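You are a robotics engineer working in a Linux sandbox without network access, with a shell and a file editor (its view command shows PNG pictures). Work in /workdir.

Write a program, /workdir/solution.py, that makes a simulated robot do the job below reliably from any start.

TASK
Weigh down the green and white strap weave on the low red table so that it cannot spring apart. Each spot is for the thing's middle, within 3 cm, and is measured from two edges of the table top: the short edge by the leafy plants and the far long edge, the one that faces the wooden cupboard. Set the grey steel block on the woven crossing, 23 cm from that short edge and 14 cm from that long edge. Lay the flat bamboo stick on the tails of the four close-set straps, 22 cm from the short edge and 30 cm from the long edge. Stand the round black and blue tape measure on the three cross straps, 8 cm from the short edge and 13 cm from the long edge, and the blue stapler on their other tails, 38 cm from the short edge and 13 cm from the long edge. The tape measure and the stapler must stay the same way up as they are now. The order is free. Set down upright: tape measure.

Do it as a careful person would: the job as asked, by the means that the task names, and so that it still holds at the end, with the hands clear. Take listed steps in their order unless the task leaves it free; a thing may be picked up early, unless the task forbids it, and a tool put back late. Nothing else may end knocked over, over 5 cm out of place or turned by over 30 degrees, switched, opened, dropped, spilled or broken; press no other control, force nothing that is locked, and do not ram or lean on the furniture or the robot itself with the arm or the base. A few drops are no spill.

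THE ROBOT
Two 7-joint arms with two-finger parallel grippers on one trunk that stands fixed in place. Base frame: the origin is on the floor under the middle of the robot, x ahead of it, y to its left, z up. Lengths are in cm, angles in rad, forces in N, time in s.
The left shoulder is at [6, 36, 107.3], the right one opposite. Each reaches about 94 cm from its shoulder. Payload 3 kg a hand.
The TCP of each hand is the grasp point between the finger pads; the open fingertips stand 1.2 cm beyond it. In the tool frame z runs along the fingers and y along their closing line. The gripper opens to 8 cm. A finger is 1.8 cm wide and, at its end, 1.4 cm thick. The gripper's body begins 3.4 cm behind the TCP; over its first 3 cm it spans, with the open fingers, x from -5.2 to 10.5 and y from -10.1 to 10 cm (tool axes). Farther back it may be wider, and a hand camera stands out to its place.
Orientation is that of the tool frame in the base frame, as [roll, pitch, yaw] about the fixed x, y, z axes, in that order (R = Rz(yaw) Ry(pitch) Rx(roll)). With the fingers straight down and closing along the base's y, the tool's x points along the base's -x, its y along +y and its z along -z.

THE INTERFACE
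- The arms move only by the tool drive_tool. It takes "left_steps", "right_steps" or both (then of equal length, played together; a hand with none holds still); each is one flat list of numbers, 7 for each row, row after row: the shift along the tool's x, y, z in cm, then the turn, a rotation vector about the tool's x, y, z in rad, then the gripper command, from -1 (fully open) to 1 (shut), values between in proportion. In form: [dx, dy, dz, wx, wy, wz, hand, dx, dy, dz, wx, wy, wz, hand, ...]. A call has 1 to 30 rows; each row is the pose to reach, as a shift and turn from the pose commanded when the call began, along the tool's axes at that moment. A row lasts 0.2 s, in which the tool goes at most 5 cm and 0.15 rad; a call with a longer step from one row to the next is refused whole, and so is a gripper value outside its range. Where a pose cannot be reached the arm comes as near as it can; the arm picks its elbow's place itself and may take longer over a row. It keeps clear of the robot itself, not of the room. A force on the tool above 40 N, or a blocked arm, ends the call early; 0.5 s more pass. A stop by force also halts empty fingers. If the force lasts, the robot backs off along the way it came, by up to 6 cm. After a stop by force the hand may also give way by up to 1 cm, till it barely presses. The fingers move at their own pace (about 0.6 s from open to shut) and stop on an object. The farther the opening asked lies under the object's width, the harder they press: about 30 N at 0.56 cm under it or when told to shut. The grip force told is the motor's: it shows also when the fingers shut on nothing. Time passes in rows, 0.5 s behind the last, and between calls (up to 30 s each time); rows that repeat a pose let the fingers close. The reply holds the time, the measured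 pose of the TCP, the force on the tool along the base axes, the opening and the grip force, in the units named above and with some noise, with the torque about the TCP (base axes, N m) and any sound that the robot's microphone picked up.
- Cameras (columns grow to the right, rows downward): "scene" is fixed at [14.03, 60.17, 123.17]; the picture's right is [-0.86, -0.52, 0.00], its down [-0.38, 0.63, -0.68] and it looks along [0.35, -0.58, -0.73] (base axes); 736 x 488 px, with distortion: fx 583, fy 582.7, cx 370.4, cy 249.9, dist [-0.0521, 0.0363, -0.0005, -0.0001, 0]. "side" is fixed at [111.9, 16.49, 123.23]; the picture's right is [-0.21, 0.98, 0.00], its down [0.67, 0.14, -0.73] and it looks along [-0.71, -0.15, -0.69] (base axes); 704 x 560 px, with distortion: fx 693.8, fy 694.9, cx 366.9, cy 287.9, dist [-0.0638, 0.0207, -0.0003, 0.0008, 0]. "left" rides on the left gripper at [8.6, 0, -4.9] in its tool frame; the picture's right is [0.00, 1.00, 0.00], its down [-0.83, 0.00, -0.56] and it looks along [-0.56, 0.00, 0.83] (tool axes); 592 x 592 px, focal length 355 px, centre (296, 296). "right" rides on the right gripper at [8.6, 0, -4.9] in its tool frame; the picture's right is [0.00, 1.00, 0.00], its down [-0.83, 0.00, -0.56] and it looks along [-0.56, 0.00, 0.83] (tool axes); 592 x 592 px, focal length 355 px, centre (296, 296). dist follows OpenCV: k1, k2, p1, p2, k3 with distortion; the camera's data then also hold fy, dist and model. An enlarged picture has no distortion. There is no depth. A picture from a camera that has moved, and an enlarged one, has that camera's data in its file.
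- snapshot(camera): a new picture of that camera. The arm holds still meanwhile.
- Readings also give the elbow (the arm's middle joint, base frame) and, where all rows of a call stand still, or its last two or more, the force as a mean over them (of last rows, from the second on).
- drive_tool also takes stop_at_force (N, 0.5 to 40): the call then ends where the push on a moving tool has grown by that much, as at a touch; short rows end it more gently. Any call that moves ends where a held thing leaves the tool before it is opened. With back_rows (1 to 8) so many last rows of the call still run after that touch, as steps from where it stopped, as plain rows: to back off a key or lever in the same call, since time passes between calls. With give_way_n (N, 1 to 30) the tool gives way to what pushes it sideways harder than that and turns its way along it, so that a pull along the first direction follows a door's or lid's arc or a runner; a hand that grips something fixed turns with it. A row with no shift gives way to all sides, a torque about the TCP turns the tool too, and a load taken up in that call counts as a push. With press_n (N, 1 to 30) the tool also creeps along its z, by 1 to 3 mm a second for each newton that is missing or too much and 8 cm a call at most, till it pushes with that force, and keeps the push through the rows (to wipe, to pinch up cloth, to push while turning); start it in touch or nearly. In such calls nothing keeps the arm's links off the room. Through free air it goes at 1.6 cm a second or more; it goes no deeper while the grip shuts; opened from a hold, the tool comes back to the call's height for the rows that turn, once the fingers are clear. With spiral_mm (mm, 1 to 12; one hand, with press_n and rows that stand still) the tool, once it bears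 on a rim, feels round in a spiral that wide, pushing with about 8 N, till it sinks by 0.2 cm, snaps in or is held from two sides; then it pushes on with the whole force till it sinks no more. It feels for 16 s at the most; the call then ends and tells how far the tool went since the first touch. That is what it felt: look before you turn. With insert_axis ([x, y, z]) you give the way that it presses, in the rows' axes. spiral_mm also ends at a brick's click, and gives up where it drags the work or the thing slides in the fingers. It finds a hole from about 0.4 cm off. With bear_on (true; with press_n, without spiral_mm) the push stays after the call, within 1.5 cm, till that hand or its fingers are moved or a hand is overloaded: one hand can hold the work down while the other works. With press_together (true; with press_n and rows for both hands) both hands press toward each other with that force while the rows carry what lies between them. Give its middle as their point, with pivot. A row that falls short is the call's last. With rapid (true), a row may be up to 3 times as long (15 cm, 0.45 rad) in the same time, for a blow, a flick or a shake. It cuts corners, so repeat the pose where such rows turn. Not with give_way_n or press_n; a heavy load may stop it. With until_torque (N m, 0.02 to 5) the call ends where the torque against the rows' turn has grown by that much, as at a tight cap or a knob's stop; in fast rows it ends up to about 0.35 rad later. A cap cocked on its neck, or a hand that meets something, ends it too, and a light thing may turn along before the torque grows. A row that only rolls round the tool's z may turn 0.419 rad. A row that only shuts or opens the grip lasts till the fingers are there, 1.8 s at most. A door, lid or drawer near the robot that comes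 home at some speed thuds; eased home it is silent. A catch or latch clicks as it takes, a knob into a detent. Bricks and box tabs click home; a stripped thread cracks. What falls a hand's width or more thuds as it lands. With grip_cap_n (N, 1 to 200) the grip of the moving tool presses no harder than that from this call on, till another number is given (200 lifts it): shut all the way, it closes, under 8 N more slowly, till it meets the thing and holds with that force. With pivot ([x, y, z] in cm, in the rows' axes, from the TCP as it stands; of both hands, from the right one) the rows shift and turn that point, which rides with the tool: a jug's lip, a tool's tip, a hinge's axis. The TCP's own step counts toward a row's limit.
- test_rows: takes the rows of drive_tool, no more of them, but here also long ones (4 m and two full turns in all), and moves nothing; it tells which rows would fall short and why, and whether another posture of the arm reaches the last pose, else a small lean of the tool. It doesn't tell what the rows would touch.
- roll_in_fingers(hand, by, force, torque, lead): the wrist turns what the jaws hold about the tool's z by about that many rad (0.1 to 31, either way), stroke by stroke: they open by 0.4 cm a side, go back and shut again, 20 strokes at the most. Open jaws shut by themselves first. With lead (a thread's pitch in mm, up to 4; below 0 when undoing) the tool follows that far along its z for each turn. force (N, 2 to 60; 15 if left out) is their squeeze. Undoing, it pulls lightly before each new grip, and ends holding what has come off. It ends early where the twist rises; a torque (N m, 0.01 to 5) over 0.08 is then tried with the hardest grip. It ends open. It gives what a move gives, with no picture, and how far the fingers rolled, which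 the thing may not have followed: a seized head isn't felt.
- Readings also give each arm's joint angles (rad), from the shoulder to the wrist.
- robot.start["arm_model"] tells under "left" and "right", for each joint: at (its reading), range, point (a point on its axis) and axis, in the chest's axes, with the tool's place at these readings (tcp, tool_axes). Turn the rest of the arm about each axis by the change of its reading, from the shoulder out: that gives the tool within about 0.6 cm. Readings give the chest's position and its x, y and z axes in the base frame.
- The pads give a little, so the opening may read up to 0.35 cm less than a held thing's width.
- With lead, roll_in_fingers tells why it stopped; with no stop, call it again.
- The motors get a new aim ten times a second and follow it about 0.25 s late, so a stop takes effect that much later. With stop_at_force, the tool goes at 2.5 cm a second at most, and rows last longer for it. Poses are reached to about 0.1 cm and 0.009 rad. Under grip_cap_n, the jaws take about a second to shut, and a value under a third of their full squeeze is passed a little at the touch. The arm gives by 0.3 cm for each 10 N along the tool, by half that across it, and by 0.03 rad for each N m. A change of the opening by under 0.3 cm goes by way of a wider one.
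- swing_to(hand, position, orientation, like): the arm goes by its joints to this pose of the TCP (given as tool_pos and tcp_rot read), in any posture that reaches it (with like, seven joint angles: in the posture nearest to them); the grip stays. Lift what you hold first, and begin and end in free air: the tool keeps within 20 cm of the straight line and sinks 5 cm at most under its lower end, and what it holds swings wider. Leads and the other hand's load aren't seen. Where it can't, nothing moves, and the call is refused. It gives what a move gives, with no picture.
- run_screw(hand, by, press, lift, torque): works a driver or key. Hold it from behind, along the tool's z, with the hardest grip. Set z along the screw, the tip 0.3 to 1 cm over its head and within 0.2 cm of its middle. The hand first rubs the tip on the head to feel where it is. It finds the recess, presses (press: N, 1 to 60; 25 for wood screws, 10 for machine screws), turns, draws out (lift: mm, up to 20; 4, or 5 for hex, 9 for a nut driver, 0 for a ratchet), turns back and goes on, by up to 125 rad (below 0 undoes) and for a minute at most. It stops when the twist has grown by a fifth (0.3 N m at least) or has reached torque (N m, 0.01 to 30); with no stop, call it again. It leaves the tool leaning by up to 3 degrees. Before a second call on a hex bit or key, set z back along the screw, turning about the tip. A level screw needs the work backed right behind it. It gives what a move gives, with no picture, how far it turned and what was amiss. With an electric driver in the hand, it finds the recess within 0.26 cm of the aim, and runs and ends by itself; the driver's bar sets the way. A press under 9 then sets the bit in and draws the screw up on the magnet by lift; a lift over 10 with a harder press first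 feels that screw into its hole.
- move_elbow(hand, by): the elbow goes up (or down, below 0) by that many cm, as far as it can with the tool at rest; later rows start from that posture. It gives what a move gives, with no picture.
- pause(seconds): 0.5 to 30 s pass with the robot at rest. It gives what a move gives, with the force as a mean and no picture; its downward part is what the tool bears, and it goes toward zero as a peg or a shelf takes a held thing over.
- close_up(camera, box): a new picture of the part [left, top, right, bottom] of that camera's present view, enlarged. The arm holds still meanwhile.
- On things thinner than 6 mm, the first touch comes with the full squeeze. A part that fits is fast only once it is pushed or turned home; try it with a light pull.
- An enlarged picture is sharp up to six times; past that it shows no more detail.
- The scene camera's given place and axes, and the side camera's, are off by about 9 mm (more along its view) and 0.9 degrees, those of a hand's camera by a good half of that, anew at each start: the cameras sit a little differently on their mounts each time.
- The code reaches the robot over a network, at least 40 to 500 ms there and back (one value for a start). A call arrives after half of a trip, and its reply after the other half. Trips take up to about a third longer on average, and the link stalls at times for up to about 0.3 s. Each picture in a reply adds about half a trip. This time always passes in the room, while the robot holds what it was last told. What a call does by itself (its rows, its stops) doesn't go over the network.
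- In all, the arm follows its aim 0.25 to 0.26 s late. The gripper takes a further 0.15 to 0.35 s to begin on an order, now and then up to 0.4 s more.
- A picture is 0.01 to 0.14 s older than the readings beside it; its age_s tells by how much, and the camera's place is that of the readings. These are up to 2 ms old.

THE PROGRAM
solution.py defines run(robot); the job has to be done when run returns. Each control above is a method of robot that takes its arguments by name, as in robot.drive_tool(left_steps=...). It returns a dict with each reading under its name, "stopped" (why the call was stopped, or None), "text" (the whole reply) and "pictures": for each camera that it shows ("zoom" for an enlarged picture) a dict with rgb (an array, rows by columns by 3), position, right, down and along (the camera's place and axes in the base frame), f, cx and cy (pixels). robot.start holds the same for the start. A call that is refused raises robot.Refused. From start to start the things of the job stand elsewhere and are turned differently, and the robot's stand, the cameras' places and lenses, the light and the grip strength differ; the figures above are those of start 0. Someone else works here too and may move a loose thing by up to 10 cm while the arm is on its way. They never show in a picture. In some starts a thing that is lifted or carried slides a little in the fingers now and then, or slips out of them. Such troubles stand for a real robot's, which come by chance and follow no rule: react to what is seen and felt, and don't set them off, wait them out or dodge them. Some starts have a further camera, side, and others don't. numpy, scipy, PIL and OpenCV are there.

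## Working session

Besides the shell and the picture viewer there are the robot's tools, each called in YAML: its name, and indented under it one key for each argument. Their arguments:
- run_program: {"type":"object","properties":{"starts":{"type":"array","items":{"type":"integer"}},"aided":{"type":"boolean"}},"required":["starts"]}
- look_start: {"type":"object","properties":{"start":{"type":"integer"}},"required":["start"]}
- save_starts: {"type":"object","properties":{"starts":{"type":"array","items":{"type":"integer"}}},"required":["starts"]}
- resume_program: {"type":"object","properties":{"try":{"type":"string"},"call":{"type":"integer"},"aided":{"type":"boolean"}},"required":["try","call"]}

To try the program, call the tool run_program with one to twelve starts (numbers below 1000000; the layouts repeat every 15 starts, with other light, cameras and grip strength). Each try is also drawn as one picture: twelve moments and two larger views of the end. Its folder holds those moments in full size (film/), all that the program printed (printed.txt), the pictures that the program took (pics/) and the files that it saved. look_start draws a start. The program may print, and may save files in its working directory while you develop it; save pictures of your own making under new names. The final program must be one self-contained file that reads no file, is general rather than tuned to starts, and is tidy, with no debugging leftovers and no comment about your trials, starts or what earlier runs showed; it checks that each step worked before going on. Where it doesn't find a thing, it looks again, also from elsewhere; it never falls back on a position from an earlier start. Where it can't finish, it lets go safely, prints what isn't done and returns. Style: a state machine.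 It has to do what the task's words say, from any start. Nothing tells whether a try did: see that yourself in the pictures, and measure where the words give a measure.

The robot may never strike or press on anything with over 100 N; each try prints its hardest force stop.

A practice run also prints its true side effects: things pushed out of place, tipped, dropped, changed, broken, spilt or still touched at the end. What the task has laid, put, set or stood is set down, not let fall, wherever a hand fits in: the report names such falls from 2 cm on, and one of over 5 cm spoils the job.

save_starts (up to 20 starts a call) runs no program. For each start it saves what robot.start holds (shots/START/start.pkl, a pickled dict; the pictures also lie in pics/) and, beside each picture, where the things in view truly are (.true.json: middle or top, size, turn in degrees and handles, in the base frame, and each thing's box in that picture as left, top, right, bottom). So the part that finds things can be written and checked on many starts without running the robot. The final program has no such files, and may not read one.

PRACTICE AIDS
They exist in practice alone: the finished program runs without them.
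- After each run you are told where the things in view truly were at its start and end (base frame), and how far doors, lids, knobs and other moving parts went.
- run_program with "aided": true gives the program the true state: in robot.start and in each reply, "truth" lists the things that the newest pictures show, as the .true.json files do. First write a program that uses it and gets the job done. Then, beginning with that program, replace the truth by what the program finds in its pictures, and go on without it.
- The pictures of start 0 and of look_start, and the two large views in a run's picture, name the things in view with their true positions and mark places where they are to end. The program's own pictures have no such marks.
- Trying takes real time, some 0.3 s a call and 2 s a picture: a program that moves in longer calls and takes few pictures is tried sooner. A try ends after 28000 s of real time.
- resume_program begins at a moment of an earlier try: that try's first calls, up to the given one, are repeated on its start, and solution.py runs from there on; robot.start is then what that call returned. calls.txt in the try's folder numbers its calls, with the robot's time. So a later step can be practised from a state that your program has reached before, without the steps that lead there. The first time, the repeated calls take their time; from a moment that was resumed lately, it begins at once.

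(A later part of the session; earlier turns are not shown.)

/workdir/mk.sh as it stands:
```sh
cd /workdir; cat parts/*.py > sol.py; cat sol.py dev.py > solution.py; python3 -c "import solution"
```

run_program:
  starts: [2001,3517,48213,77002,130444,250019,391876,460305,583927,671138,805560,999871]

```text
start 2001: the program ran to its end; ended at 280 s after 182 calls; force stops 0; side effects: none; picture: runs/017_start2001/film.png
truly, at the start (base frame, cm): steel weight middle [57.1, 15.8, 53.3], turned 90.0 degrees; red table top top [55.0, 0.0, 52.0], turned 88.0 degrees; bamboo packing stick middle [56.3, -22.4, 52.3], turned 90.0 degrees; tape measure middle [45.8, -0.3, 55.3], turned 90.0 degrees; stapler middle [50.6, 14.0, 53.6], turned 90.0 degrees; stapler arm middle [50.6, 14.2, 56.2], turned to -0.0 degrees (shut 0.0, open 9.0); spare strap on the red table middle [49.5, 9.7, 52.1]; far cross strap on the red table middle [61.8, -13.8, 52.2]; first long strap on the red table middle [62.6, -11.9, 52.1]; second long strap on the red table middle [58.7, -10.8, 52.1]; middle cross strap on the red table middle [64.8, -10.7, 52.1]; low table middle [55.0, 0.0, 26.0], turned 88.0 degrees; fourth long strap on the red table middle [61.1, -6.5, 52.1]; third long strap on the red table middle [64.2, -8.3, 52.6]; near cross strap on the red table middle [68.0, -7.9, 52.3]
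truly, at the end (base frame, cm): steel weight middle [62.3, -8.9, 53.4], turned 89.0 degrees; red table top top [55.0, 0.0, 52.0], turned 88.0 degrees; bamboo packing stick middle [46.5, -8.8, 52.5], turned 88.0 degrees; tape measure middle [62.9, -23.6, 55.4], turned 179.0 degrees; stapler middle [64.0, 6.5, 53.7], turned 180.0 degrees; far cross strap on the red table middle [62.5, -13.8, 52.1]; stapler arm middle [63.8, 6.5, 56.2], turned to -0.0 degrees (shut 0.0, open 9.0); second long strap on the red table middle [59.2, -10.8, 52.1]; spare strap on the red table middle [49.5, 9.7, 52.1]; first long strap on the red table middle [63.2, -11.9, 52.0]; middle cross strap on the red table middle [65.3, -10.6, 52.1]; third long strap on the red table middle [64.7, -8.3, 52.4]; fourth long strap on the red table middle [61.5, -6.5, 52.0]; near cross strap on the red table middle [68.5, -7.7, 52.3]; low table middle [55.0, 0.0, 26.0], turned 88.0 degrees
truly, parts that move: stapler arm turns from 0 (shut) to 9 (open) degrees: -0 at the start, -0 to -0 on the way, -0 at the end
Done: the tape measure is 0.1 cm from its spot.
Done: the steel block is 0.2 cm from its spot.
Done: the stapler is 0.2 cm from its spot.
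Done: the bamboo stick is 0.2 cm from its spot.

start 3517: the program ran to its end; ended at 221 s after 135 calls; force stops 0; side effects: none; picture: runs/017_start3517/film.png
truly, at the start (base frame, cm): steel weight middle [48.3, 25.8, 53.2], turned 90.0 degrees; red table top top [45.0, 0.0, 52.0], turned 88.0 degrees; bamboo packing stick middle [45.5, -21.4, 52.4], turned 91.0 degrees; tape measure middle [31.6, 3.1, 55.4], turned 90.0 degrees; stapler middle [39.7, 15.6, 53.6], turned 90.0 degrees; far cross strap on the red table middle [51.8, -13.8, 52.2]; stapler arm middle [39.7, 15.8, 56.1], turned to -0.0 degrees (shut 0.0, open 9.0); first long strap on the red table middle [52.6, -12.0, 52.1]; second long strap on the red table middle [48.6, -10.8, 52.1]; middle cross strap on the red table middle [54.8, -10.7, 52.1]; third long strap on the red table middle [54.2, -8.4, 52.6]; fourth long strap on the red table middle [51.1, -6.6, 52.1]; near cross strap on the red table middle [58.0, -7.9, 52.3]; spare strap on the red table middle [39.5, 9.7, 52.1]; low table middle [45.0, 0.0, 26.0], turned 88.0 degrees
truly, at the end (base frame, cm): steel weight middle [52.5, -8.5, 53.4], turned 89.0 degrees; red table top top [45.0, 0.0, 52.0], turned 88.0 degrees; bamboo packing stick middle [36.6, -9.2, 52.5], turned 88.0 degrees; tape measure middle [53.6, -23.6, 55.4], turned -3.0 degrees; stapler middle [54.1, 6.4, 53.7], turned -1.0 degrees; stapler arm middle [54.2, 6.4, 56.2], turned to -0.0 degrees (shut 0.0, open 9.0); far cross strap on the red table middle [51.8, -13.8, 52.1]; second long strap on the red table middle [48.6, -10.8, 52.1]; spare strap on the red table middle [39.6, 9.7, 52.1]; first long strap on the red table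 middle [52.6, -12.0, 52.0]; middle cross strap on the red table middle [54.8, -10.7, 52.1]; third long strap on the red table middle [54.2, -8.4, 52.4]; fourth long strap on the red table middle [51.1, -6.6, 52.0]; near cross strap on the red table middle [58.0, -7.9, 52.3]; low table middle [45.0, 0.0, 26.0], turned 88.0 degrees
truly, parts that move: stapler arm turns from 0 (shut) to 9 (open) degrees: -0 at the start, -0 to -0 on the way, -0 at the end
Done: the tape measure is 0.6 cm from its spot.
Done: the steel block is 0.2 cm from its spot.
Done: the stapler is 0.2 cm from its spot.
Done: the bamboo stick is 0.2 cm from its spot.

start 48213: the program ran to its end; ended at 233 s after 130 calls; force stops 0; side effects: none; picture: runs/017_start48213/film.png
truly, at the start (base frame, cm): steel weight middle [49.8, 25.6, 53.2], turned 90.0 degrees; red table top top [50.0, 0.0, 52.0], turned 88.0 degrees; bamboo packing stick middle [31.1, -9.0, 52.4], turned 90.0 degrees; tape measure middle [47.1, 13.0, 55.4], turned 90.0 degrees; stapler middle [35.3, 17.9, 53.6], turned 90.0 degrees; second long strap on the red table middle [53.7, -10.8, 52.1]; far cross strap on the red table middle [56.8, -13.8, 52.2]; first long strap on the red table middle [57.6, -11.9, 52.1]; third long strap on the red table middle [59.2, -8.3, 52.6]; fourth long strap on the red table middle [56.1, -6.5, 52.1]; middle cross strap on the red table middle [59.8, -10.7, 52.1]; near cross strap on the red table middle [63.0, -7.9, 52.3]; low table middle [50.0, 0.0, 26.0], turned 88.0 degrees; spare strap on the red table middle [44.5, 9.7, 52.1]; stapler arm middle [35.3, 18.1, 56.1], turned to -0.0 degrees (shut 0.0, open 9.0)
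truly, at the end (base frame, cm): steel weight middle [57.3, -8.5, 53.4], turned 88.0 degrees; red table top top [50.0, 0.0, 52.0], turned 88.0 degrees; bamboo packing stick middle [41.3, -9.2, 52.5], turned 88.0 degrees; tape measure middle [58.0, -23.6, 55.4], turned -2.0 degrees; stapler middle [59.0, 6.3, 53.7], turned -2.0 degrees; stapler arm middle [59.1, 6.3, 56.2], turned to -0.0 degrees (shut 0.0, open 9.0); far cross strap on the red table middle [56.8, -13.8, 52.1]; spare strap on the red table middle [44.5, 9.7, 52.1]; second long strap on the red table middle [53.7, -10.8, 52.1]; first long strap on the red table middle [57.6, -11.9, 52.0]; middle cross strap on the red table middle [59.8, -10.7, 52.1]; third long strap on the red table middle [59.2, -8.3, 52.4]; fourth long strap on the red table middle [56.1, -6.5, 52.0]; near cross strap on the red table middle [63.0, -7.9, 52.3]; low table middle [50.0, 0.0, 26.0], turned 88.0 degrees
truly, parts that move: stapler arm turns from 0 (shut) to 9 (open) degrees: -0 at the start, -0 to -0 on the way, -0 at the end
Done: the tape measure is 0.3 cm from its spot.
Done: the steel block is 0.0 cm from its spot.
Done: the stapler is 0.2 cm from its spot.
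Done: the bamboo stick is 0.2 cm from its spot.

start 77002: the program ran to its end; ended at 264 s after 134 calls; force stops 0; side effects: none; picture: runs/017_start77002/film.png
truly, at the start (base frame, cm): steel weight middle [48.3, 25.8, 53.2], turned 90.0 degrees; red table top top [45.0, 0.0, 52.0], turned 88.0 degrees; bamboo packing stick middle [45.5, -21.4, 52.4], turned 91.0 degrees; tape measure middle [31.6, 3.1, 55.4], turned 90.0 degrees; stapler middle [39.7, 15.6, 53.6], turned 90.0 degrees; far cross strap on the red table middle [51.8, -13.8, 52.2]; first long strap on the red table middle [52.6, -12.0, 52.1]; middle cross strap on the red table middle [54.8, -10.7, 52.1]; stapler arm middle [39.7, 15.8, 56.1], turned to -0.0 degrees (shut 0.0, open 9.0); second long strap on the red table middle [48.6, -10.8, 52.1]; third long strap on the red table middle [54.2, -8.4, 52.6]; near cross strap on the red table middle [58.0, -7.9, 52.3]; fourth long strap on the red table middle [51.1, -6.6, 52.1]; spare strap on the red table middle [39.5, 9.7, 52.1]; low table middle [45.0, 0.0, 26.0], turned 88.0 degrees
truly, at the end (base frame, cm): steel weight middle [52.5, -8.7, 53.4], turned 89.0 degrees; red table top top [45.0, 0.0, 52.0], turned 88.0 degrees; bamboo packing stick middle [36.6, -9.1, 52.5], turned 88.0 degrees; tape measure middle [52.9, -23.7, 55.4], turned -2.0 degrees; stapler middle [54.0, 6.3, 53.7], turned -1.0 degrees; stapler arm middle [54.1, 6.3, 56.2], turned to -0.0 degrees (shut 0.0, open 9.0); far cross strap on the red table middle [51.8, -13.8, 52.1]; second long strap on the red table middle [48.6, -10.8, 52.1]; spare strap on the red table middle [39.7, 9.7, 52.1]; first long strap on the red table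 middle [52.6, -12.0, 52.0]; middle cross strap on the red table middle [54.8, -10.7, 52.1]; third long strap on the red table middle [54.2, -8.4, 52.4]; fourth long strap on the red table middle [51.1, -6.6, 52.0]; near cross strap on the red table middle [57.9, -7.9, 52.3]; low table middle [45.0, 0.0, 26.0], turned 88.0 degrees
truly, parts that move: stapler arm turns from 0 (shut) to 9 (open) degrees: -0 at the start, -0 to -0 on the way, -0 at the end
Done: the tape measure is 0.1 cm from its spot.
Done: the steel block is 0.1 cm from its spot.
Done: the stapler is 0.1 cm from its spot.
Done: the bamboo stick is 0.1 cm from its spot.

start 130444: the program ran to its end; ended at 227 s after 154 calls; force stops 0; side effects: none; picture: runs/017_start130444/film.png
truly, at the start (base frame, cm): steel weight middle [54.7, 21.5, 53.2], turned 90.0 degrees; red table top top [55.0, -5.0, 52.0], turned 88.0 degrees; bamboo packing stick middle [35.6, -12.8, 52.4], turned 90.0 degrees; tape measure middle [46.9, 3.7, 55.4], turned 90.0 degrees; stapler middle [56.3, 6.3, 53.7], turned 90.0 degrees; stapler arm middle [56.3, 6.5, 56.2], turned to -0.0 degrees (shut 0.0, open 9.0); spare strap on the red table middle [49.5, 4.7, 52.1]; second long strap on the red table middle [58.7, -15.8, 52.1]; far cross strap on the red table middle [61.8, -18.8, 52.2]; first long strap on the red table middle [62.6, -16.9, 52.1]; middle cross strap on the red table middle [64.8, -15.7, 52.1]; third long strap on the red table middle [64.2, -13.3, 52.6]; fourth long strap on the red table middle [61.1, -11.5, 52.1]; low table middle [55.0, -5.0, 26.0], turned 88.0 degrees; near cross strap on the red table middle [68.0, -12.9, 52.3]
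truly, at the end (base frame, cm): steel weight middle [62.6, -13.7, 53.4], turned 89.0 degrees; red table top top [55.0, -5.0, 52.0], turned 88.0 degrees; bamboo packing stick middle [46.5, -14.6, 52.5], turned 88.0 degrees; tape measure middle [63.0, -28.8, 55.4], turned -3.0 degrees; stapler middle [64.0, 1.2, 53.7], turned 178.0 degrees; far cross strap on the red table middle [61.8, -18.8, 52.1]; stapler arm middle [63.9, 1.2, 56.2], turned to -0.0 degrees (shut 0.0, open 9.0); second long strap on the red table middle [58.7, -15.8, 52.1]; spare strap on the red table middle [49.5, 4.7, 52.1]; first long strap on the red table middle [62.6, -16.9, 52.0]; middle cross strap on the red table middle [64.8, -15.7, 52.1]; third long strap on the red table middle [64.2, -13.4, 52.4]; fourth long strap on the red table middle [61.1, -11.5, 52.0]; near cross strap on the red table middle [68.0, -12.9, 52.3]; low table middle [55.0, -5.0, 26.0], turned 88.0 degrees
truly, parts that move: stapler arm turns from 0 (shut) to 9 (open) degrees: -0 at the start, -0 to -0 on the way, -0 at the end
Done: the tape measure is 0.2 cm from its spot.
Done: the steel block is 0.2 cm from its spot.
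Done: the stapler is 0.1 cm from its spot.
Done: the bamboo stick is 0.4 cm from its spot.

start 250019: the program ran to its end; ended at 241 s after 132 calls; force stops 0; side effects: none; picture: runs/017_start250019/film.png
truly, at the start (base frame, cm): steel weight middle [68.4, 5.4, 53.2], turned 90.0 degrees; red table top top [50.0, 0.0, 52.0], turned 88.0 degrees; bamboo packing stick middle [32.7, -20.6, 52.4], turned 90.0 degrees; tape measure middle [48.5, 13.5, 55.4], turned 90.0 degrees; stapler middle [34.6, 15.4, 53.6], turned 90.0 degrees; far cross strap on the red table middle [56.8, -13.8, 52.2]; second long strap on the red table middle [53.7, -10.8, 52.1]; first long strap on the red table middle [57.6, -11.9, 52.1]; middle cross strap on the red table middle [59.8, -10.7, 52.1]; third long strap on the red table middle [59.2, -8.3, 52.6]; fourth long strap on the red table middle [56.1, -6.5, 52.1]; spare strap on the red table middle [44.5, 9.7, 52.1]; near cross strap on the red table middle [63.0, -7.9, 52.3]; stapler arm middle [34.6, 15.6, 56.1], turned to -0.0 degrees (shut 0.0, open 9.0); low table middle [50.0, 0.0, 26.0], turned 88.0 degrees
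truly, at the end (base frame, cm): steel weight middle [57.5, -8.9, 53.4], turned 89.0 degrees; red table top top [50.0, 0.0, 52.0], turned 88.0 degrees; bamboo packing stick middle [41.4, -9.3, 52.5], turned 88.0 degrees; tape measure middle [57.9, -23.8, 55.4], turned -2.0 degrees; stapler middle [58.9, 6.2, 53.7], turned -2.0 degrees; far cross strap on the red table middle [56.8, -13.8, 52.1]; stapler arm middle [59.1, 6.2, 56.2], turned to -0.0 degrees (shut 0.0, open 9.0); second long strap on the red table middle [53.7, -10.8, 52.1]; spare strap on the red table middle [44.5, 9.7, 52.1]; first long strap on the red table middle [57.6, -11.9, 52.0]; middle cross strap on the red table middle [59.8, -10.7, 52.1]; third long strap on the red table middle [59.2, -8.4, 52.4]; fourth long strap on the red table middle [56.1, -6.5, 52.0]; near cross strap on the red table middle [63.0, -7.9, 52.3]; low table middle [50.0, 0.0, 26.0], turned 88.0 degrees
truly, parts that move: stapler arm turns from 0 (shut) to 9 (open) degrees: -0 at the start, -0 to -0 on the way, -0 at the end
Done: the tape measure is 0.1 cm from its spot.
Done: the steel block is 0.2 cm from its spot.
Done: the stapler is 0.2 cm from its spot.
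Done: the bamboo stick is 0.1 cm from its spot.

start 391876: the program ran to its end; ended at 271 s after 157 calls; force stops 0; side effects: none; picture: runs/017_start391876/film.png
truly, at the start (base frame, cm): steel weight middle [47.9, 8.2, 53.3], turned 90.0 degrees; red table top top [55.0, -5.0, 52.0], turned 88.0 degrees; bamboo packing stick middle [44.0, -28.0, 52.4], turned 90.0 degrees; tape measure middle [53.1, 3.6, 55.4], turned 90.0 degrees; stapler middle [38.8, 15.8, 53.6], turned 90.0 degrees; spare strap on the red table middle [49.5, 4.7, 52.1]; second long strap on the red table middle [58.7, -15.8, 52.1]; far cross strap on the red table middle [61.8, -18.8, 52.2]; first long strap on the red table middle [62.6, -17.0, 52.1]; fourth long strap on the red table middle [61.1, -11.6, 52.1]; middle cross strap on the red table middle [64.8, -15.7, 52.1]; third long strap on the red table middle [64.2, -13.4, 52.6]; stapler arm middle [38.8, 15.9, 56.1], turned to -0.0 degrees (shut 0.0, open 9.0); low table middle [55.0, -5.0, 26.0], turned 88.0 degrees; near cross strap on the red table middle [68.0, -12.9, 52.3]
truly, at the end (base frame, cm): steel weight middle [62.6, -13.5, 53.4], turned 88.0 degrees; red table top top [55.0, -5.0, 52.0], turned 88.0 degrees; bamboo packing stick middle [46.6, -14.0, 52.5], turned 88.0 degrees; tape measure middle [62.9, -28.6, 55.4], turned -2.0 degrees; stapler middle [64.5, 1.2, 53.7], turned 178.0 degrees; far cross strap on the red table middle [61.8, -18.8, 52.1]; stapler arm middle [64.4, 1.2, 56.2], turned to -0.0 degrees (shut 0.0, open 9.0); second long strap on the red table middle [58.7, -15.8, 52.1]; spare strap on the red table middle [49.6, 4.7, 52.1]; first long strap on the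 red table middle [62.6, -16.9, 52.0]; middle cross strap on the red table middle [64.8, -15.7, 52.1]; third long strap on the red table middle [64.2, -13.4, 52.4]; fourth long strap on the red table middle [61.1, -11.6, 52.0]; near cross strap on the red table middle [68.0, -12.9, 52.3]; low table middle [55.0, -5.0, 26.0], turned 88.0 degrees
truly, parts that move: stapler arm turns from 0 (shut) to 9 (open) degrees: -0 at the start, -0 to -0 on the way, -0 at the end
Done: the tape measure is 0.2 cm from its spot.
Done: the steel block is 0.1 cm from its spot.
Done: the stapler is 0.4 cm from its spot.
Done: the bamboo stick is 0.1 cm from its spot.

start 460305: the program ran to its end; ended at 190 s after 128 calls; force stops 0; side effects: none; picture: runs/017_start460305/film.png
truly, at the start (base frame, cm): steel weight middle [59.6, 31.8, 53.2], turned 90.0 degrees; red table top top [55.0, 5.0, 52.0], turned 88.0 degrees; bamboo packing stick middle [34.3, -17.5, 52.4], turned 90.0 degrees; tape measure middle [48.5, 11.3, 55.4], turned 90.0 degrees; stapler middle [37.7, 28.0, 53.6], turned 90.0 degrees; second long strap on the red table middle [58.7, -5.8, 52.1]; far cross strap on the red table middle [61.8, -8.8, 52.2]; first long strap on the red table middle [62.6, -7.0, 52.1]; fourth long strap on the red table middle [61.1, -1.6, 52.1]; middle cross strap on the red table middle [64.8, -5.7, 52.1]; third long strap on the red table middle [64.2, -3.4, 52.6]; near cross strap on the red table middle [68.0, -2.9, 52.3]; low table middle [55.0, 5.0, 26.0], turned 88.0 degrees; spare strap on the red table middle [49.5, 14.7, 52.1]; stapler arm middle [37.7, 28.1, 56.1], turned to -0.0 degrees (shut 0.0, open 9.0)
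truly, at the end (base frame, cm): steel weight middle [62.6, -3.5, 53.4], turned 88.0 degrees; red table top top [55.0, 5.0, 52.0], turned 88.0 degrees; bamboo packing stick middle [46.5, -4.2, 52.5], turned 88.0 degrees; tape measure middle [62.9, -18.5, 55.4], turned -1.0 degrees; stapler middle [64.2, 11.4, 53.7], turned 179.0 degrees; far cross strap on the red table middle [61.8, -8.8, 52.1]; stapler arm middle [64.1, 11.4, 56.2], turned to -0.0 degrees (shut 0.0, open 9.0); second long strap on the red table middle [58.7, -5.8, 52.1]; spare strap on the red table middle [49.4, 14.7, 52.1]; first long strap on the red table middle [62.6, -7.0, 52.0]; middle cross strap on the red table middle [64.8, -5.7, 52.1]; third long strap on the red table middle [64.2, -3.4, 52.4]; fourth long strap on the red table middle [61.1, -1.6, 52.0]; near cross strap on the red table middle [68.0, -2.9, 52.3]; low table middle [55.0, 5.0, 26.0], turned 88.0 degrees
truly, parts that move: stapler arm turns from 0 (shut) to 9 (open) degrees: -0 at the start, -0 to -0 on the way, -0 at the end
Done: the tape measure is 0.2 cm from its spot.
Done: the steel block is 0.2 cm from its spot.
Done: the stapler is 0.3 cm from its spot.
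Done: the bamboo stick is 0.1 cm from its spot.

start 583927: the program ran to its end; ended at 205 s after 134 calls; force stops 0; side effects: none; picture: runs/017_start583927/film.png
truly, at the start (base frame, cm): steel weight middle [48.3, 25.8, 53.2], turned 90.0 degrees; red table top top [45.0, 0.0, 52.0], turned 88.0 degrees; bamboo packing stick middle [45.5, -21.4, 52.4], turned 91.0 degrees; tape measure middle [31.6, 3.1, 55.4], turned 90.0 degrees; stapler middle [39.7, 15.6, 53.6], turned 90.0 degrees; far cross strap on the red table middle [51.8, -13.8, 52.2]; stapler arm middle [39.7, 15.8, 56.1], turned to -0.0 degrees (shut 0.0, open 9.0); first long strap on the red table middle [52.6, -12.0, 52.1]; second long strap on the red table middle [48.6, -10.8, 52.1]; middle cross strap on the red table middle [54.8, -10.7, 52.1]; third long strap on the red table middle [54.2, -8.4, 52.6]; fourth long strap on the red table middle [51.1, -6.6, 52.1]; near cross strap on the red table middle [58.0, -7.9, 52.3]; spare strap on the red table middle [39.5, 9.7, 52.1]; low table middle [45.0, 0.0, 26.0], turned 88.0 degrees
truly, at the end (base frame, cm): steel weight middle [52.6, -8.6, 53.4], turned 88.0 degrees; red table top top [45.0, 0.0, 52.0], turned 88.0 degrees; bamboo packing stick middle [36.4, -9.0, 52.5], turned 88.0 degrees; tape measure middle [52.8, -23.7, 55.4], turned -2.0 degrees; stapler middle [54.0, 6.4, 53.7], turned -2.0 degrees; stapler arm middle [54.1, 6.4, 56.2], turned to -0.0 degrees (shut 0.0, open 9.0); far cross strap on the red table middle [51.8, -13.8, 52.1]; second long strap on the red table middle [48.6, -10.8, 52.1]; spare strap on the red table middle [39.7, 9.7, 52.1]; first long strap on the red table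 middle [52.6, -11.9, 52.0]; middle cross strap on the red table middle [54.8, -10.7, 52.1]; third long strap on the red table middle [54.2, -8.4, 52.4]; fourth long strap on the red table middle [51.1, -6.6, 52.0]; near cross strap on the red table middle [58.0, -7.9, 52.3]; low table middle [45.0, 0.0, 26.0], turned 88.0 degrees
truly, parts that move: stapler arm turns from 0 (shut) to 9 (open) degrees: -0 at the start, -0 to -0 on the way, -0 at the end
Done: the tape measure is 0.1 cm from its spot.
Done: the steel block is 0.1 cm from its spot.
Done: the stapler is 0.1 cm from its spot.
Done: the bamboo stick is 0.0 cm from its spot.

start 671138: the program ran to its end; ended at 264 s after 167 calls; force stops 0; side effects: none; picture: runs/017_start671138/film.png
truly, at the start (base frame, cm): steel weight middle [38.3, 22.8, 53.2], turned 90.0 degrees; red table top top [55.0, -5.0, 52.0], turned 88.0 degrees; bamboo packing stick middle [44.8, -26.2, 52.4], turned 90.0 degrees; tape measure middle [48.0, 3.6, 55.4], turned 90.0 degrees; stapler middle [43.0, 6.6, 53.6], turned 90.0 degrees; far cross strap on the red table middle [61.8, -18.8, 52.2]; spare strap on the red table middle [49.5, 4.7, 52.1]; second long strap on the red table middle [58.7, -15.8, 52.1]; stapler arm middle [43.0, 6.8, 56.2], turned to -0.0 degrees (shut 0.0, open 9.0); first long strap on the red table middle [62.6, -16.9, 52.1]; middle cross strap on the red table middle [64.8, -15.7, 52.1]; third long strap on the red table middle [64.2, -13.3, 52.6]; fourth long strap on the red table middle [61.1, -11.5, 52.1]; near cross strap on the red table middle [68.0, -12.9, 52.3]; low table middle [55.0, -5.0, 26.0], turned 88.0 degrees
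truly, at the end (base frame, cm): steel weight middle [62.5, -13.6, 53.4], turned 88.0 degrees; red table top top [55.0, -5.0, 52.0], turned 88.0 degrees; bamboo packing stick middle [46.4, -13.9, 52.5], turned 89.0 degrees; tape measure middle [62.6, -28.6, 55.4], turned -1.0 degrees; stapler middle [63.9, 1.4, 53.7], turned 179.0 degrees; far cross strap on the red table middle [61.6, -18.8, 52.1]; stapler arm middle [63.7, 1.4, 56.2], turned to -0.0 degrees (shut 0.0, open 9.0); second long strap on the red table middle [58.4, -15.8, 52.1]; spare strap on the red table middle [49.5, 4.7, 52.1]; first long strap on the red table middle [62.4, -17.0, 52.0]; middle cross strap on the red table middle [64.5, -15.7, 52.1]; third long strap on the red table middle [64.0, -13.4, 52.4]; fourth long strap on the red table middle [60.9, -11.6, 52.0]; near cross strap on the red table middle [67.7, -12.9, 52.3]; low table middle [55.0, -5.0, 26.0], turned 88.0 degrees
truly, parts that move: stapler arm turns from 0 (shut) to 9 (open) degrees: -0 at the start, -0 to 0.3 on the way, -0 at the end
Done: the tape measure is 0.3 cm from its spot.
Done: the steel block is 0.1 cm from its spot.
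Done: the stapler is 0.2 cm from its spot.
Done: the bamboo stick is 0.3 cm from its spot.

start 805560: the program ran to its end; ended at 235 s after 129 calls; force stops 0; side effects: none; picture: runs/017_start805560/film.png
truly, at the start (base frame, cm): steel weight middle [59.6, 31.8, 53.2], turned 90.0 degrees; red table top top [55.0, 5.0, 52.0], turned 88.0 degrees; bamboo packing stick middle [34.3, -17.5, 52.4], turned 90.0 degrees; tape measure middle [48.5, 11.3, 55.4], turned 90.0 degrees; stapler middle [37.7, 28.0, 53.6], turned 90.0 degrees; far cross strap on the red table middle [61.8, -8.8, 52.2]; first long strap on the red table middle [62.6, -6.9, 52.1]; spare strap on the red table middle [49.5, 14.7, 52.1]; second long strap on the red table middle [58.7, -5.8, 52.1]; middle cross strap on the red table middle [64.8, -5.7, 52.1]; stapler arm middle [37.7, 28.2, 56.1], turned to -0.0 degrees (shut 0.0, open 9.0); third long strap on the red table middle [64.2, -3.3, 52.6]; near cross strap on the red table middle [68.0, -2.9, 52.3]; fourth long strap on the red table middle [61.1, -1.5, 52.1]; low table middle [55.0, 5.0, 26.0], turned 88.0 degrees
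truly, at the end (base frame, cm): steel weight middle [62.4, -3.5, 53.4], turned 89.0 degrees; red table top top [55.0, 5.0, 52.0], turned 88.0 degrees; bamboo packing stick middle [46.3, -4.1, 52.5], turned 89.0 degrees; tape measure middle [62.8, -18.6, 55.4], turned -1.0 degrees; stapler middle [63.7, 11.6, 53.7], turned 179.0 degrees; stapler arm middle [63.5, 11.6, 56.2], turned to -0.0 degrees (shut 0.0, open 9.0); far cross strap on the red table middle [61.8, -8.8, 52.1]; second long strap on the red table middle [58.7, -5.8, 52.1]; spare strap on the red table middle [49.4, 14.7, 52.1]; first long strap on the red table middle [62.6, -6.9, 52.0]; middle cross strap on the red table middle [64.8, -5.7, 52.1]; third long strap on the red table middle [64.2, -3.4, 52.4]; fourth long strap on the red table middle [61.1, -1.5, 52.0]; near cross strap on the red table middle [68.0, -2.9, 52.3]; low table middle [55.0, 5.0, 26.0], turned 88.0 degrees
truly, parts that move: stapler arm turns from 0 (shut) to 9 (open) degrees: -0 at the start, -0 to -0 on the way, -0 at the end
Done: the tape measure is 0.1 cm from its spot.
Done: the steel block is 0.1 cm from its spot.
Done: the stapler is 0.2 cm from its spot.
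Done: the bamboo stick is 0.1 cm from its spot.

start 999871: the program ran to its end; ended at 241 s after 157 calls; force stops 0; side effects: none; picture: runs/017_start999871/film.png
truly, at the start (base frame, cm): steel weight middle [47.9, 8.2, 53.3], turned 90.0 degrees; red table top top [55.0, -5.0, 52.0], turned 88.0 degrees; bamboo packing stick middle [44.0, -28.0, 52.4], turned 90.0 degrees; tape measure middle [53.1, 3.6, 55.4], turned 90.0 degrees; stapler middle [38.8, 15.8, 53.6], turned 90.0 degrees; far cross strap on the red table middle [61.8, -18.8, 52.2]; second long strap on the red table middle [58.7, -15.8, 52.1]; first long strap on the red table middle [62.6, -16.9, 52.1]; middle cross strap on the red table middle [64.8, -15.7, 52.1]; fourth long strap on the red table middle [61.1, -11.5, 52.1]; spare strap on the red table middle [49.5, 4.7, 52.1]; third long strap on the red table middle [64.2, -13.3, 52.6]; near cross strap on the red table middle [68.0, -12.9, 52.3]; stapler arm middle [38.8, 16.0, 56.1], turned to -0.0 degrees (shut 0.0, open 9.0); low table middle [55.0, -5.0, 26.0], turned 88.0 degrees
truly, at the end (base frame, cm): steel weight middle [62.6, -13.5, 53.4], turned 88.0 degrees; red table top top [55.0, -5.0, 52.0], turned 88.0 degrees; bamboo packing stick middle [46.4, -14.0, 52.5], turned 88.0 degrees; tape measure middle [63.1, -28.6, 55.4], turned -3.0 degrees; stapler middle [64.1, 1.3, 53.7], turned 178.0 degrees; far cross strap on the red table middle [61.8, -18.8, 52.1]; stapler arm middle [63.9, 1.3, 56.2], turned to -0.0 degrees (shut 0.0, open 9.0); second long strap on the red table middle [58.7, -15.8, 52.1]; spare strap on the red table middle [49.4, 4.7, 52.1]; first long strap on the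 red table middle [62.6, -16.9, 52.0]; middle cross strap on the red table middle [64.8, -15.7, 52.1]; third long strap on the red table middle [64.2, -13.3, 52.4]; fourth long strap on the red table middle [61.1, -11.5, 52.0]; near cross strap on the red table middle [68.0, -12.9, 52.3]; low table middle [55.0, -5.0, 26.0], turned 88.0 degrees
truly, parts that move: stapler arm turns from 0 (shut) to 9 (open) degrees: -0 at the start, -0 to 0.2 on the way, -0 at the end
Done: the tape measure is 0.2 cm from its spot.
Done: the steel block is 0.1 cm from its spot.
Done: the stapler is 0.0 cm from its spot.
Done: the bamboo stick is 0.1 cm from its spot.
```

View /workdir/runs/017_start2001/film.png

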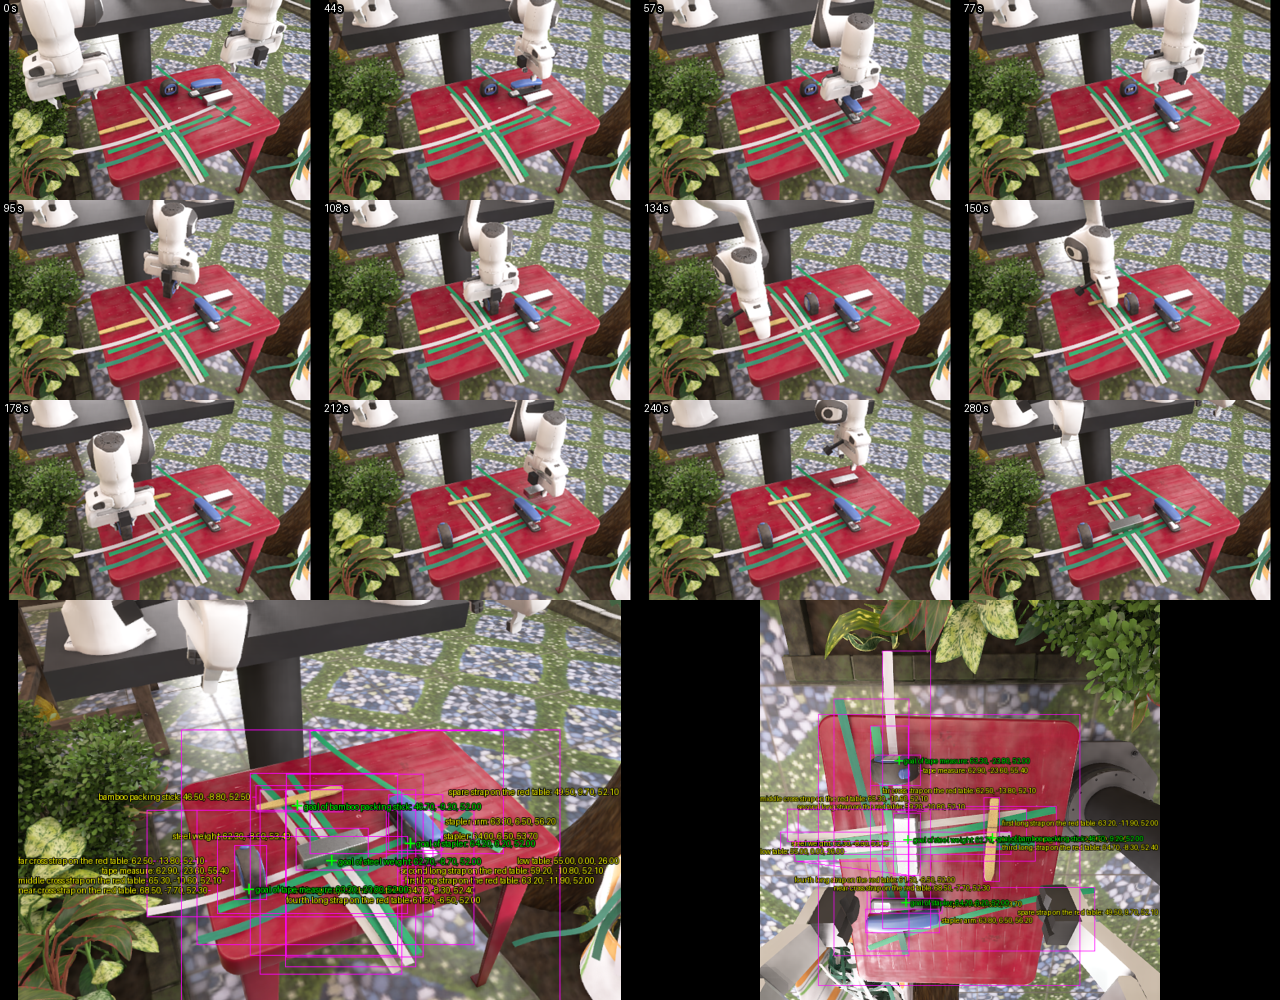

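```bash
cd /workdir && ls runs/017_start2001/pics | tr '\n' ' '; echo; ls runs/017_start2001/film; ls runs/017_start671138/pics | tr '\n' ' '; head -c 600 runs/017_start2001/pics/$(ls runs/017_start2001/pics | grep json | sed -n 20p)
```

```text
000_left.json 000_left.png 000_right.json 000_right.png 000_scene.json 000_scene.png 000_side.json 000_side.png 002_left.json 002_left.png 003_right.json 003_right.png 006_left.json 006_left.png 007_right.json 007_right.png 013_left.json 013_left.png 014_right.json 014_right.png 022_left.json 022_left.png 024_left.json 024_left.png 026_left.json 026_left.png 029_left.json 029_left.png 040_left.json 040_left.png 046_left.json 046_left.png 047_right.json 047_right.png 055_left.json 055_left.png 057_left.json 057_left.png 059_left.json 059_left.png 062_left.json 062_left.png 073_left.json 073_left.png 080_right.json 080_right.png 081_left.json 081_left.png 091_right.json 091_right.png 093_right.json 093_right.png 095_right.json 095_right.png 097_right.json 097_right.png 109_right.json 109_right.png 115_right.json 115_right.png 116_left.json 116_left.png 123_right.json 123_right.png 125_right.json 125_right.png 127_right.json 127_right.png 130_right.json 130_right.png 140_right.json 140_right.png 147_left.json 147_left.png 148_right.json 148_right.png 154_left.json 154_left.png 157_left.json 157_left.png 159_left.json 159_left.png 161_left.json 161_left.png 171_left.json 171_left.png 178_right.json 178_right.png 179_left.json 179_left.png 185_right.json 185_right.png 188_right.json 188_right.png 190_right.json 190_right.png 192_right.json 192_right.png 194_right.json 194_right.png 196_right.json 196_right.png 206_right.json 206_right.png 209_left.json 209_left.png 210_right.json 210_right.png 
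00_0s.png
01_44s.png
02_57s.png
03_77s.png
04_95s.png
05_108s.png
06_134s.png
07_150s.png
08_178s.png
09_212s.png
10_240s.png
11_280s.png
000_left.json 000_left.png 000_right.json 000_right.png 000_scene.json 000_scene.png 000_side.json 000_side.png 002_left.json 002_left.png 003_right.json 003_right.png 006_left.json 006_left.png 007_right.json 007_right.png 013_right.json 013_right.png 014_left.json 014_left.png 024_right.json 024_right.png 027_right.json 027_right.png 029_right.json 029_right.png 031_right.json 031_right.png 045_right.json 045_right.png 052_left.json 052_left.png 053_right.json 053_right.png 061_left.json 061_left.png 063_left.json 063_left.png 065_left.json 065_left.png 068_left.json 068_left.png 070_left.json 070_left.png 073_left.json 073_left.png 083_left.json 083_left.png 090_right.json 090_right.png 092_left.json 092_left.png 099_right.json 099_right.png 101_right.json 101_right.png 103_right.json 103_right.png 106_right.json 106_right.png 108_right.json 108_right.png 110_right.json 110_right.png 121_right.json 121_right.png 127_left.json 127_left.png 128_right.json 128_right.png 135_left.json 135_left.png 137_left.json 137_left.png 140_left.json 140_left.png 142_left.json 142_left.png 152_left.json 152_left.png 159_right.json 159_right.png 160_left.json 160_left.png 166_right.json 166_right.png 169_right.json 169_right.png 171_right.json 171_right.png 173_right.json 173_right.png 175_right.json 175_right.png 177_right.json 177_right.png 179_right.json 179_right.png 190_right.json 190_right.png 193_left.json 193_left.png 194_right.json 194_right.png {"position": [44.02, 4.38, 65.17], "right": [0.7108, 0.7034, -0.0002], "down": [0.5805, -0.5864, 0.565], "along": [0.3972, -0.4017, -0.8251], "f": 355.2, "cx": 296.0, "cy": 296.0, "age_s": 0.124}
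```

```bash
cd /workdir && python3 - <<'E'
import cv2,glob,numpy as np
for r in ('017_start2001','017_start671138'):
    fs=sorted(glob.glob(f'runs/{r}/film/*.png')); ims=[cv2.imread(f) for f in fs]
    h,w=ims[0].shape[:2]; print(r,w,h)
    # tail ends of the long straps, toward the camera
    g=[cv2.cvtColor(i,cv2.COLOR_BGR2GRAY).astype(np.float32) for i in ims]
    y0,y1,x0,x1=int(.80*h),int(.97*h),int(.53*w),int(.72*w)
    for f,a in zip(fs,g):
        d=np.abs(cv2.GaussianBlur(a,(0,0),1)-cv2.GaussianBlur(g[0],(0,0),1))[y0:y1,x0:x1]
        print('  ',f.split('/')[-1],round(float((d>40).mean()*100),2))
E
cat runs/017_start2001/calls.txt | sed -n 50,112p | tr '\n' ';'
```

```text
017_start2001 640 400
   00_0s.png 0.0
   01_44s.png 0.0
   02_57s.png 0.0
   03_77s.png 0.0
   04_95s.png 0.0
   05_108s.png 0.0
   06_134s.png 0.0
   07_150s.png 4.63
   08_178s.png 6.66
   09_212s.png 6.59
   10_240s.png 6.64
   11_280s.png 6.68
017_start671138 640 400
   00_0s.png 0.0
   01_44s.png 0.0
   02_58s.png 0.0
   03_80s.png 0.0
   04_93s.png 0.0
   05_112s.png 0.0
   06_129s.png 0.0
   07_152s.png 0.0
   08_172s.png 0.0
   09_206s.png 0.0
   10_232s.png 0.0
   11_264s.png 0.0
50 97.0 s drive_tool;51 97.2 s snapshot;52 98.2 s drive_tool;53 99.0 s drive_tool;54 101.6 s drive_tool;55 105.1 s drive_tool;56 106.5 s drive_tool;57 107.9 s drive_tool;58 109.5 s drive_tool;59 111.0 s drive_tool;60 111.1 s snapshot;61 112.1 s drive_tool;62 116.9 s drive_tool;63 117.0 s test_rows;64 117.2 s test_rows;65 119.6 s drive_tool;66 119.7 s snapshot;67 119.9 s snapshot;68 121.7 s drive_tool;69 122.5 s drive_tool;70 126.0 s drive_tool;71 129.9 s drive_tool;72 130.8 s drive_tool;73 132.2 s drive_tool;74 133.9 s drive_tool;75 134.1 s snapshot;76 136.4 s drive_tool;77 136.5 s snapshot;78 138.9 s drive_tool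;79 139.0 s snapshot;80 140.6 s drive_tool;81 140.8 s snapshot;82 141.8 s drive_tool;83 142.6 s drive_tool;84 145.2 s drive_tool;85 149.6 s drive_tool;86 150.5 s drive_tool;87 151.9 s drive_tool;88 153.3 s drive_tool;89 155.4 s drive_tool;90 156.8 s drive_tool;91 156.9 s snapshot;92 157.9 s drive_tool;93 158.7 s test_rows;94 158.8 s test_rows;95 162.2 s drive_tool;96 162.4 s snapshot;97 162.6 s snapshot;98 164.4 s drive_tool;99 165.3 s drive_tool;100 167.9 s drive_tool;101 169.6 s drive_tool;102 170.8 s drive_tool;103 170.9 s snapshot;104 173.2 s drive_tool;105 173.3 s snapshot;106 175.8 s drive_tool;107 175.9 s snapshot;108 178.4 s drive_tool;109 178.5 s snapshot;110 179.5 s drive_tool;111 180.3 s drive_tool;112 183.0 s drive_tool;
```

```bash
cd /workdir && cp solution.py final_v1.py && sh mk.sh && tail -3 solution.py
```

```text
        if hasattr(job,st.name.lower()): wrap_(st.name.lower())
    try: job.run()
    finally: _pk.dump(p.shots,open('shots.pkl','wb'))
```

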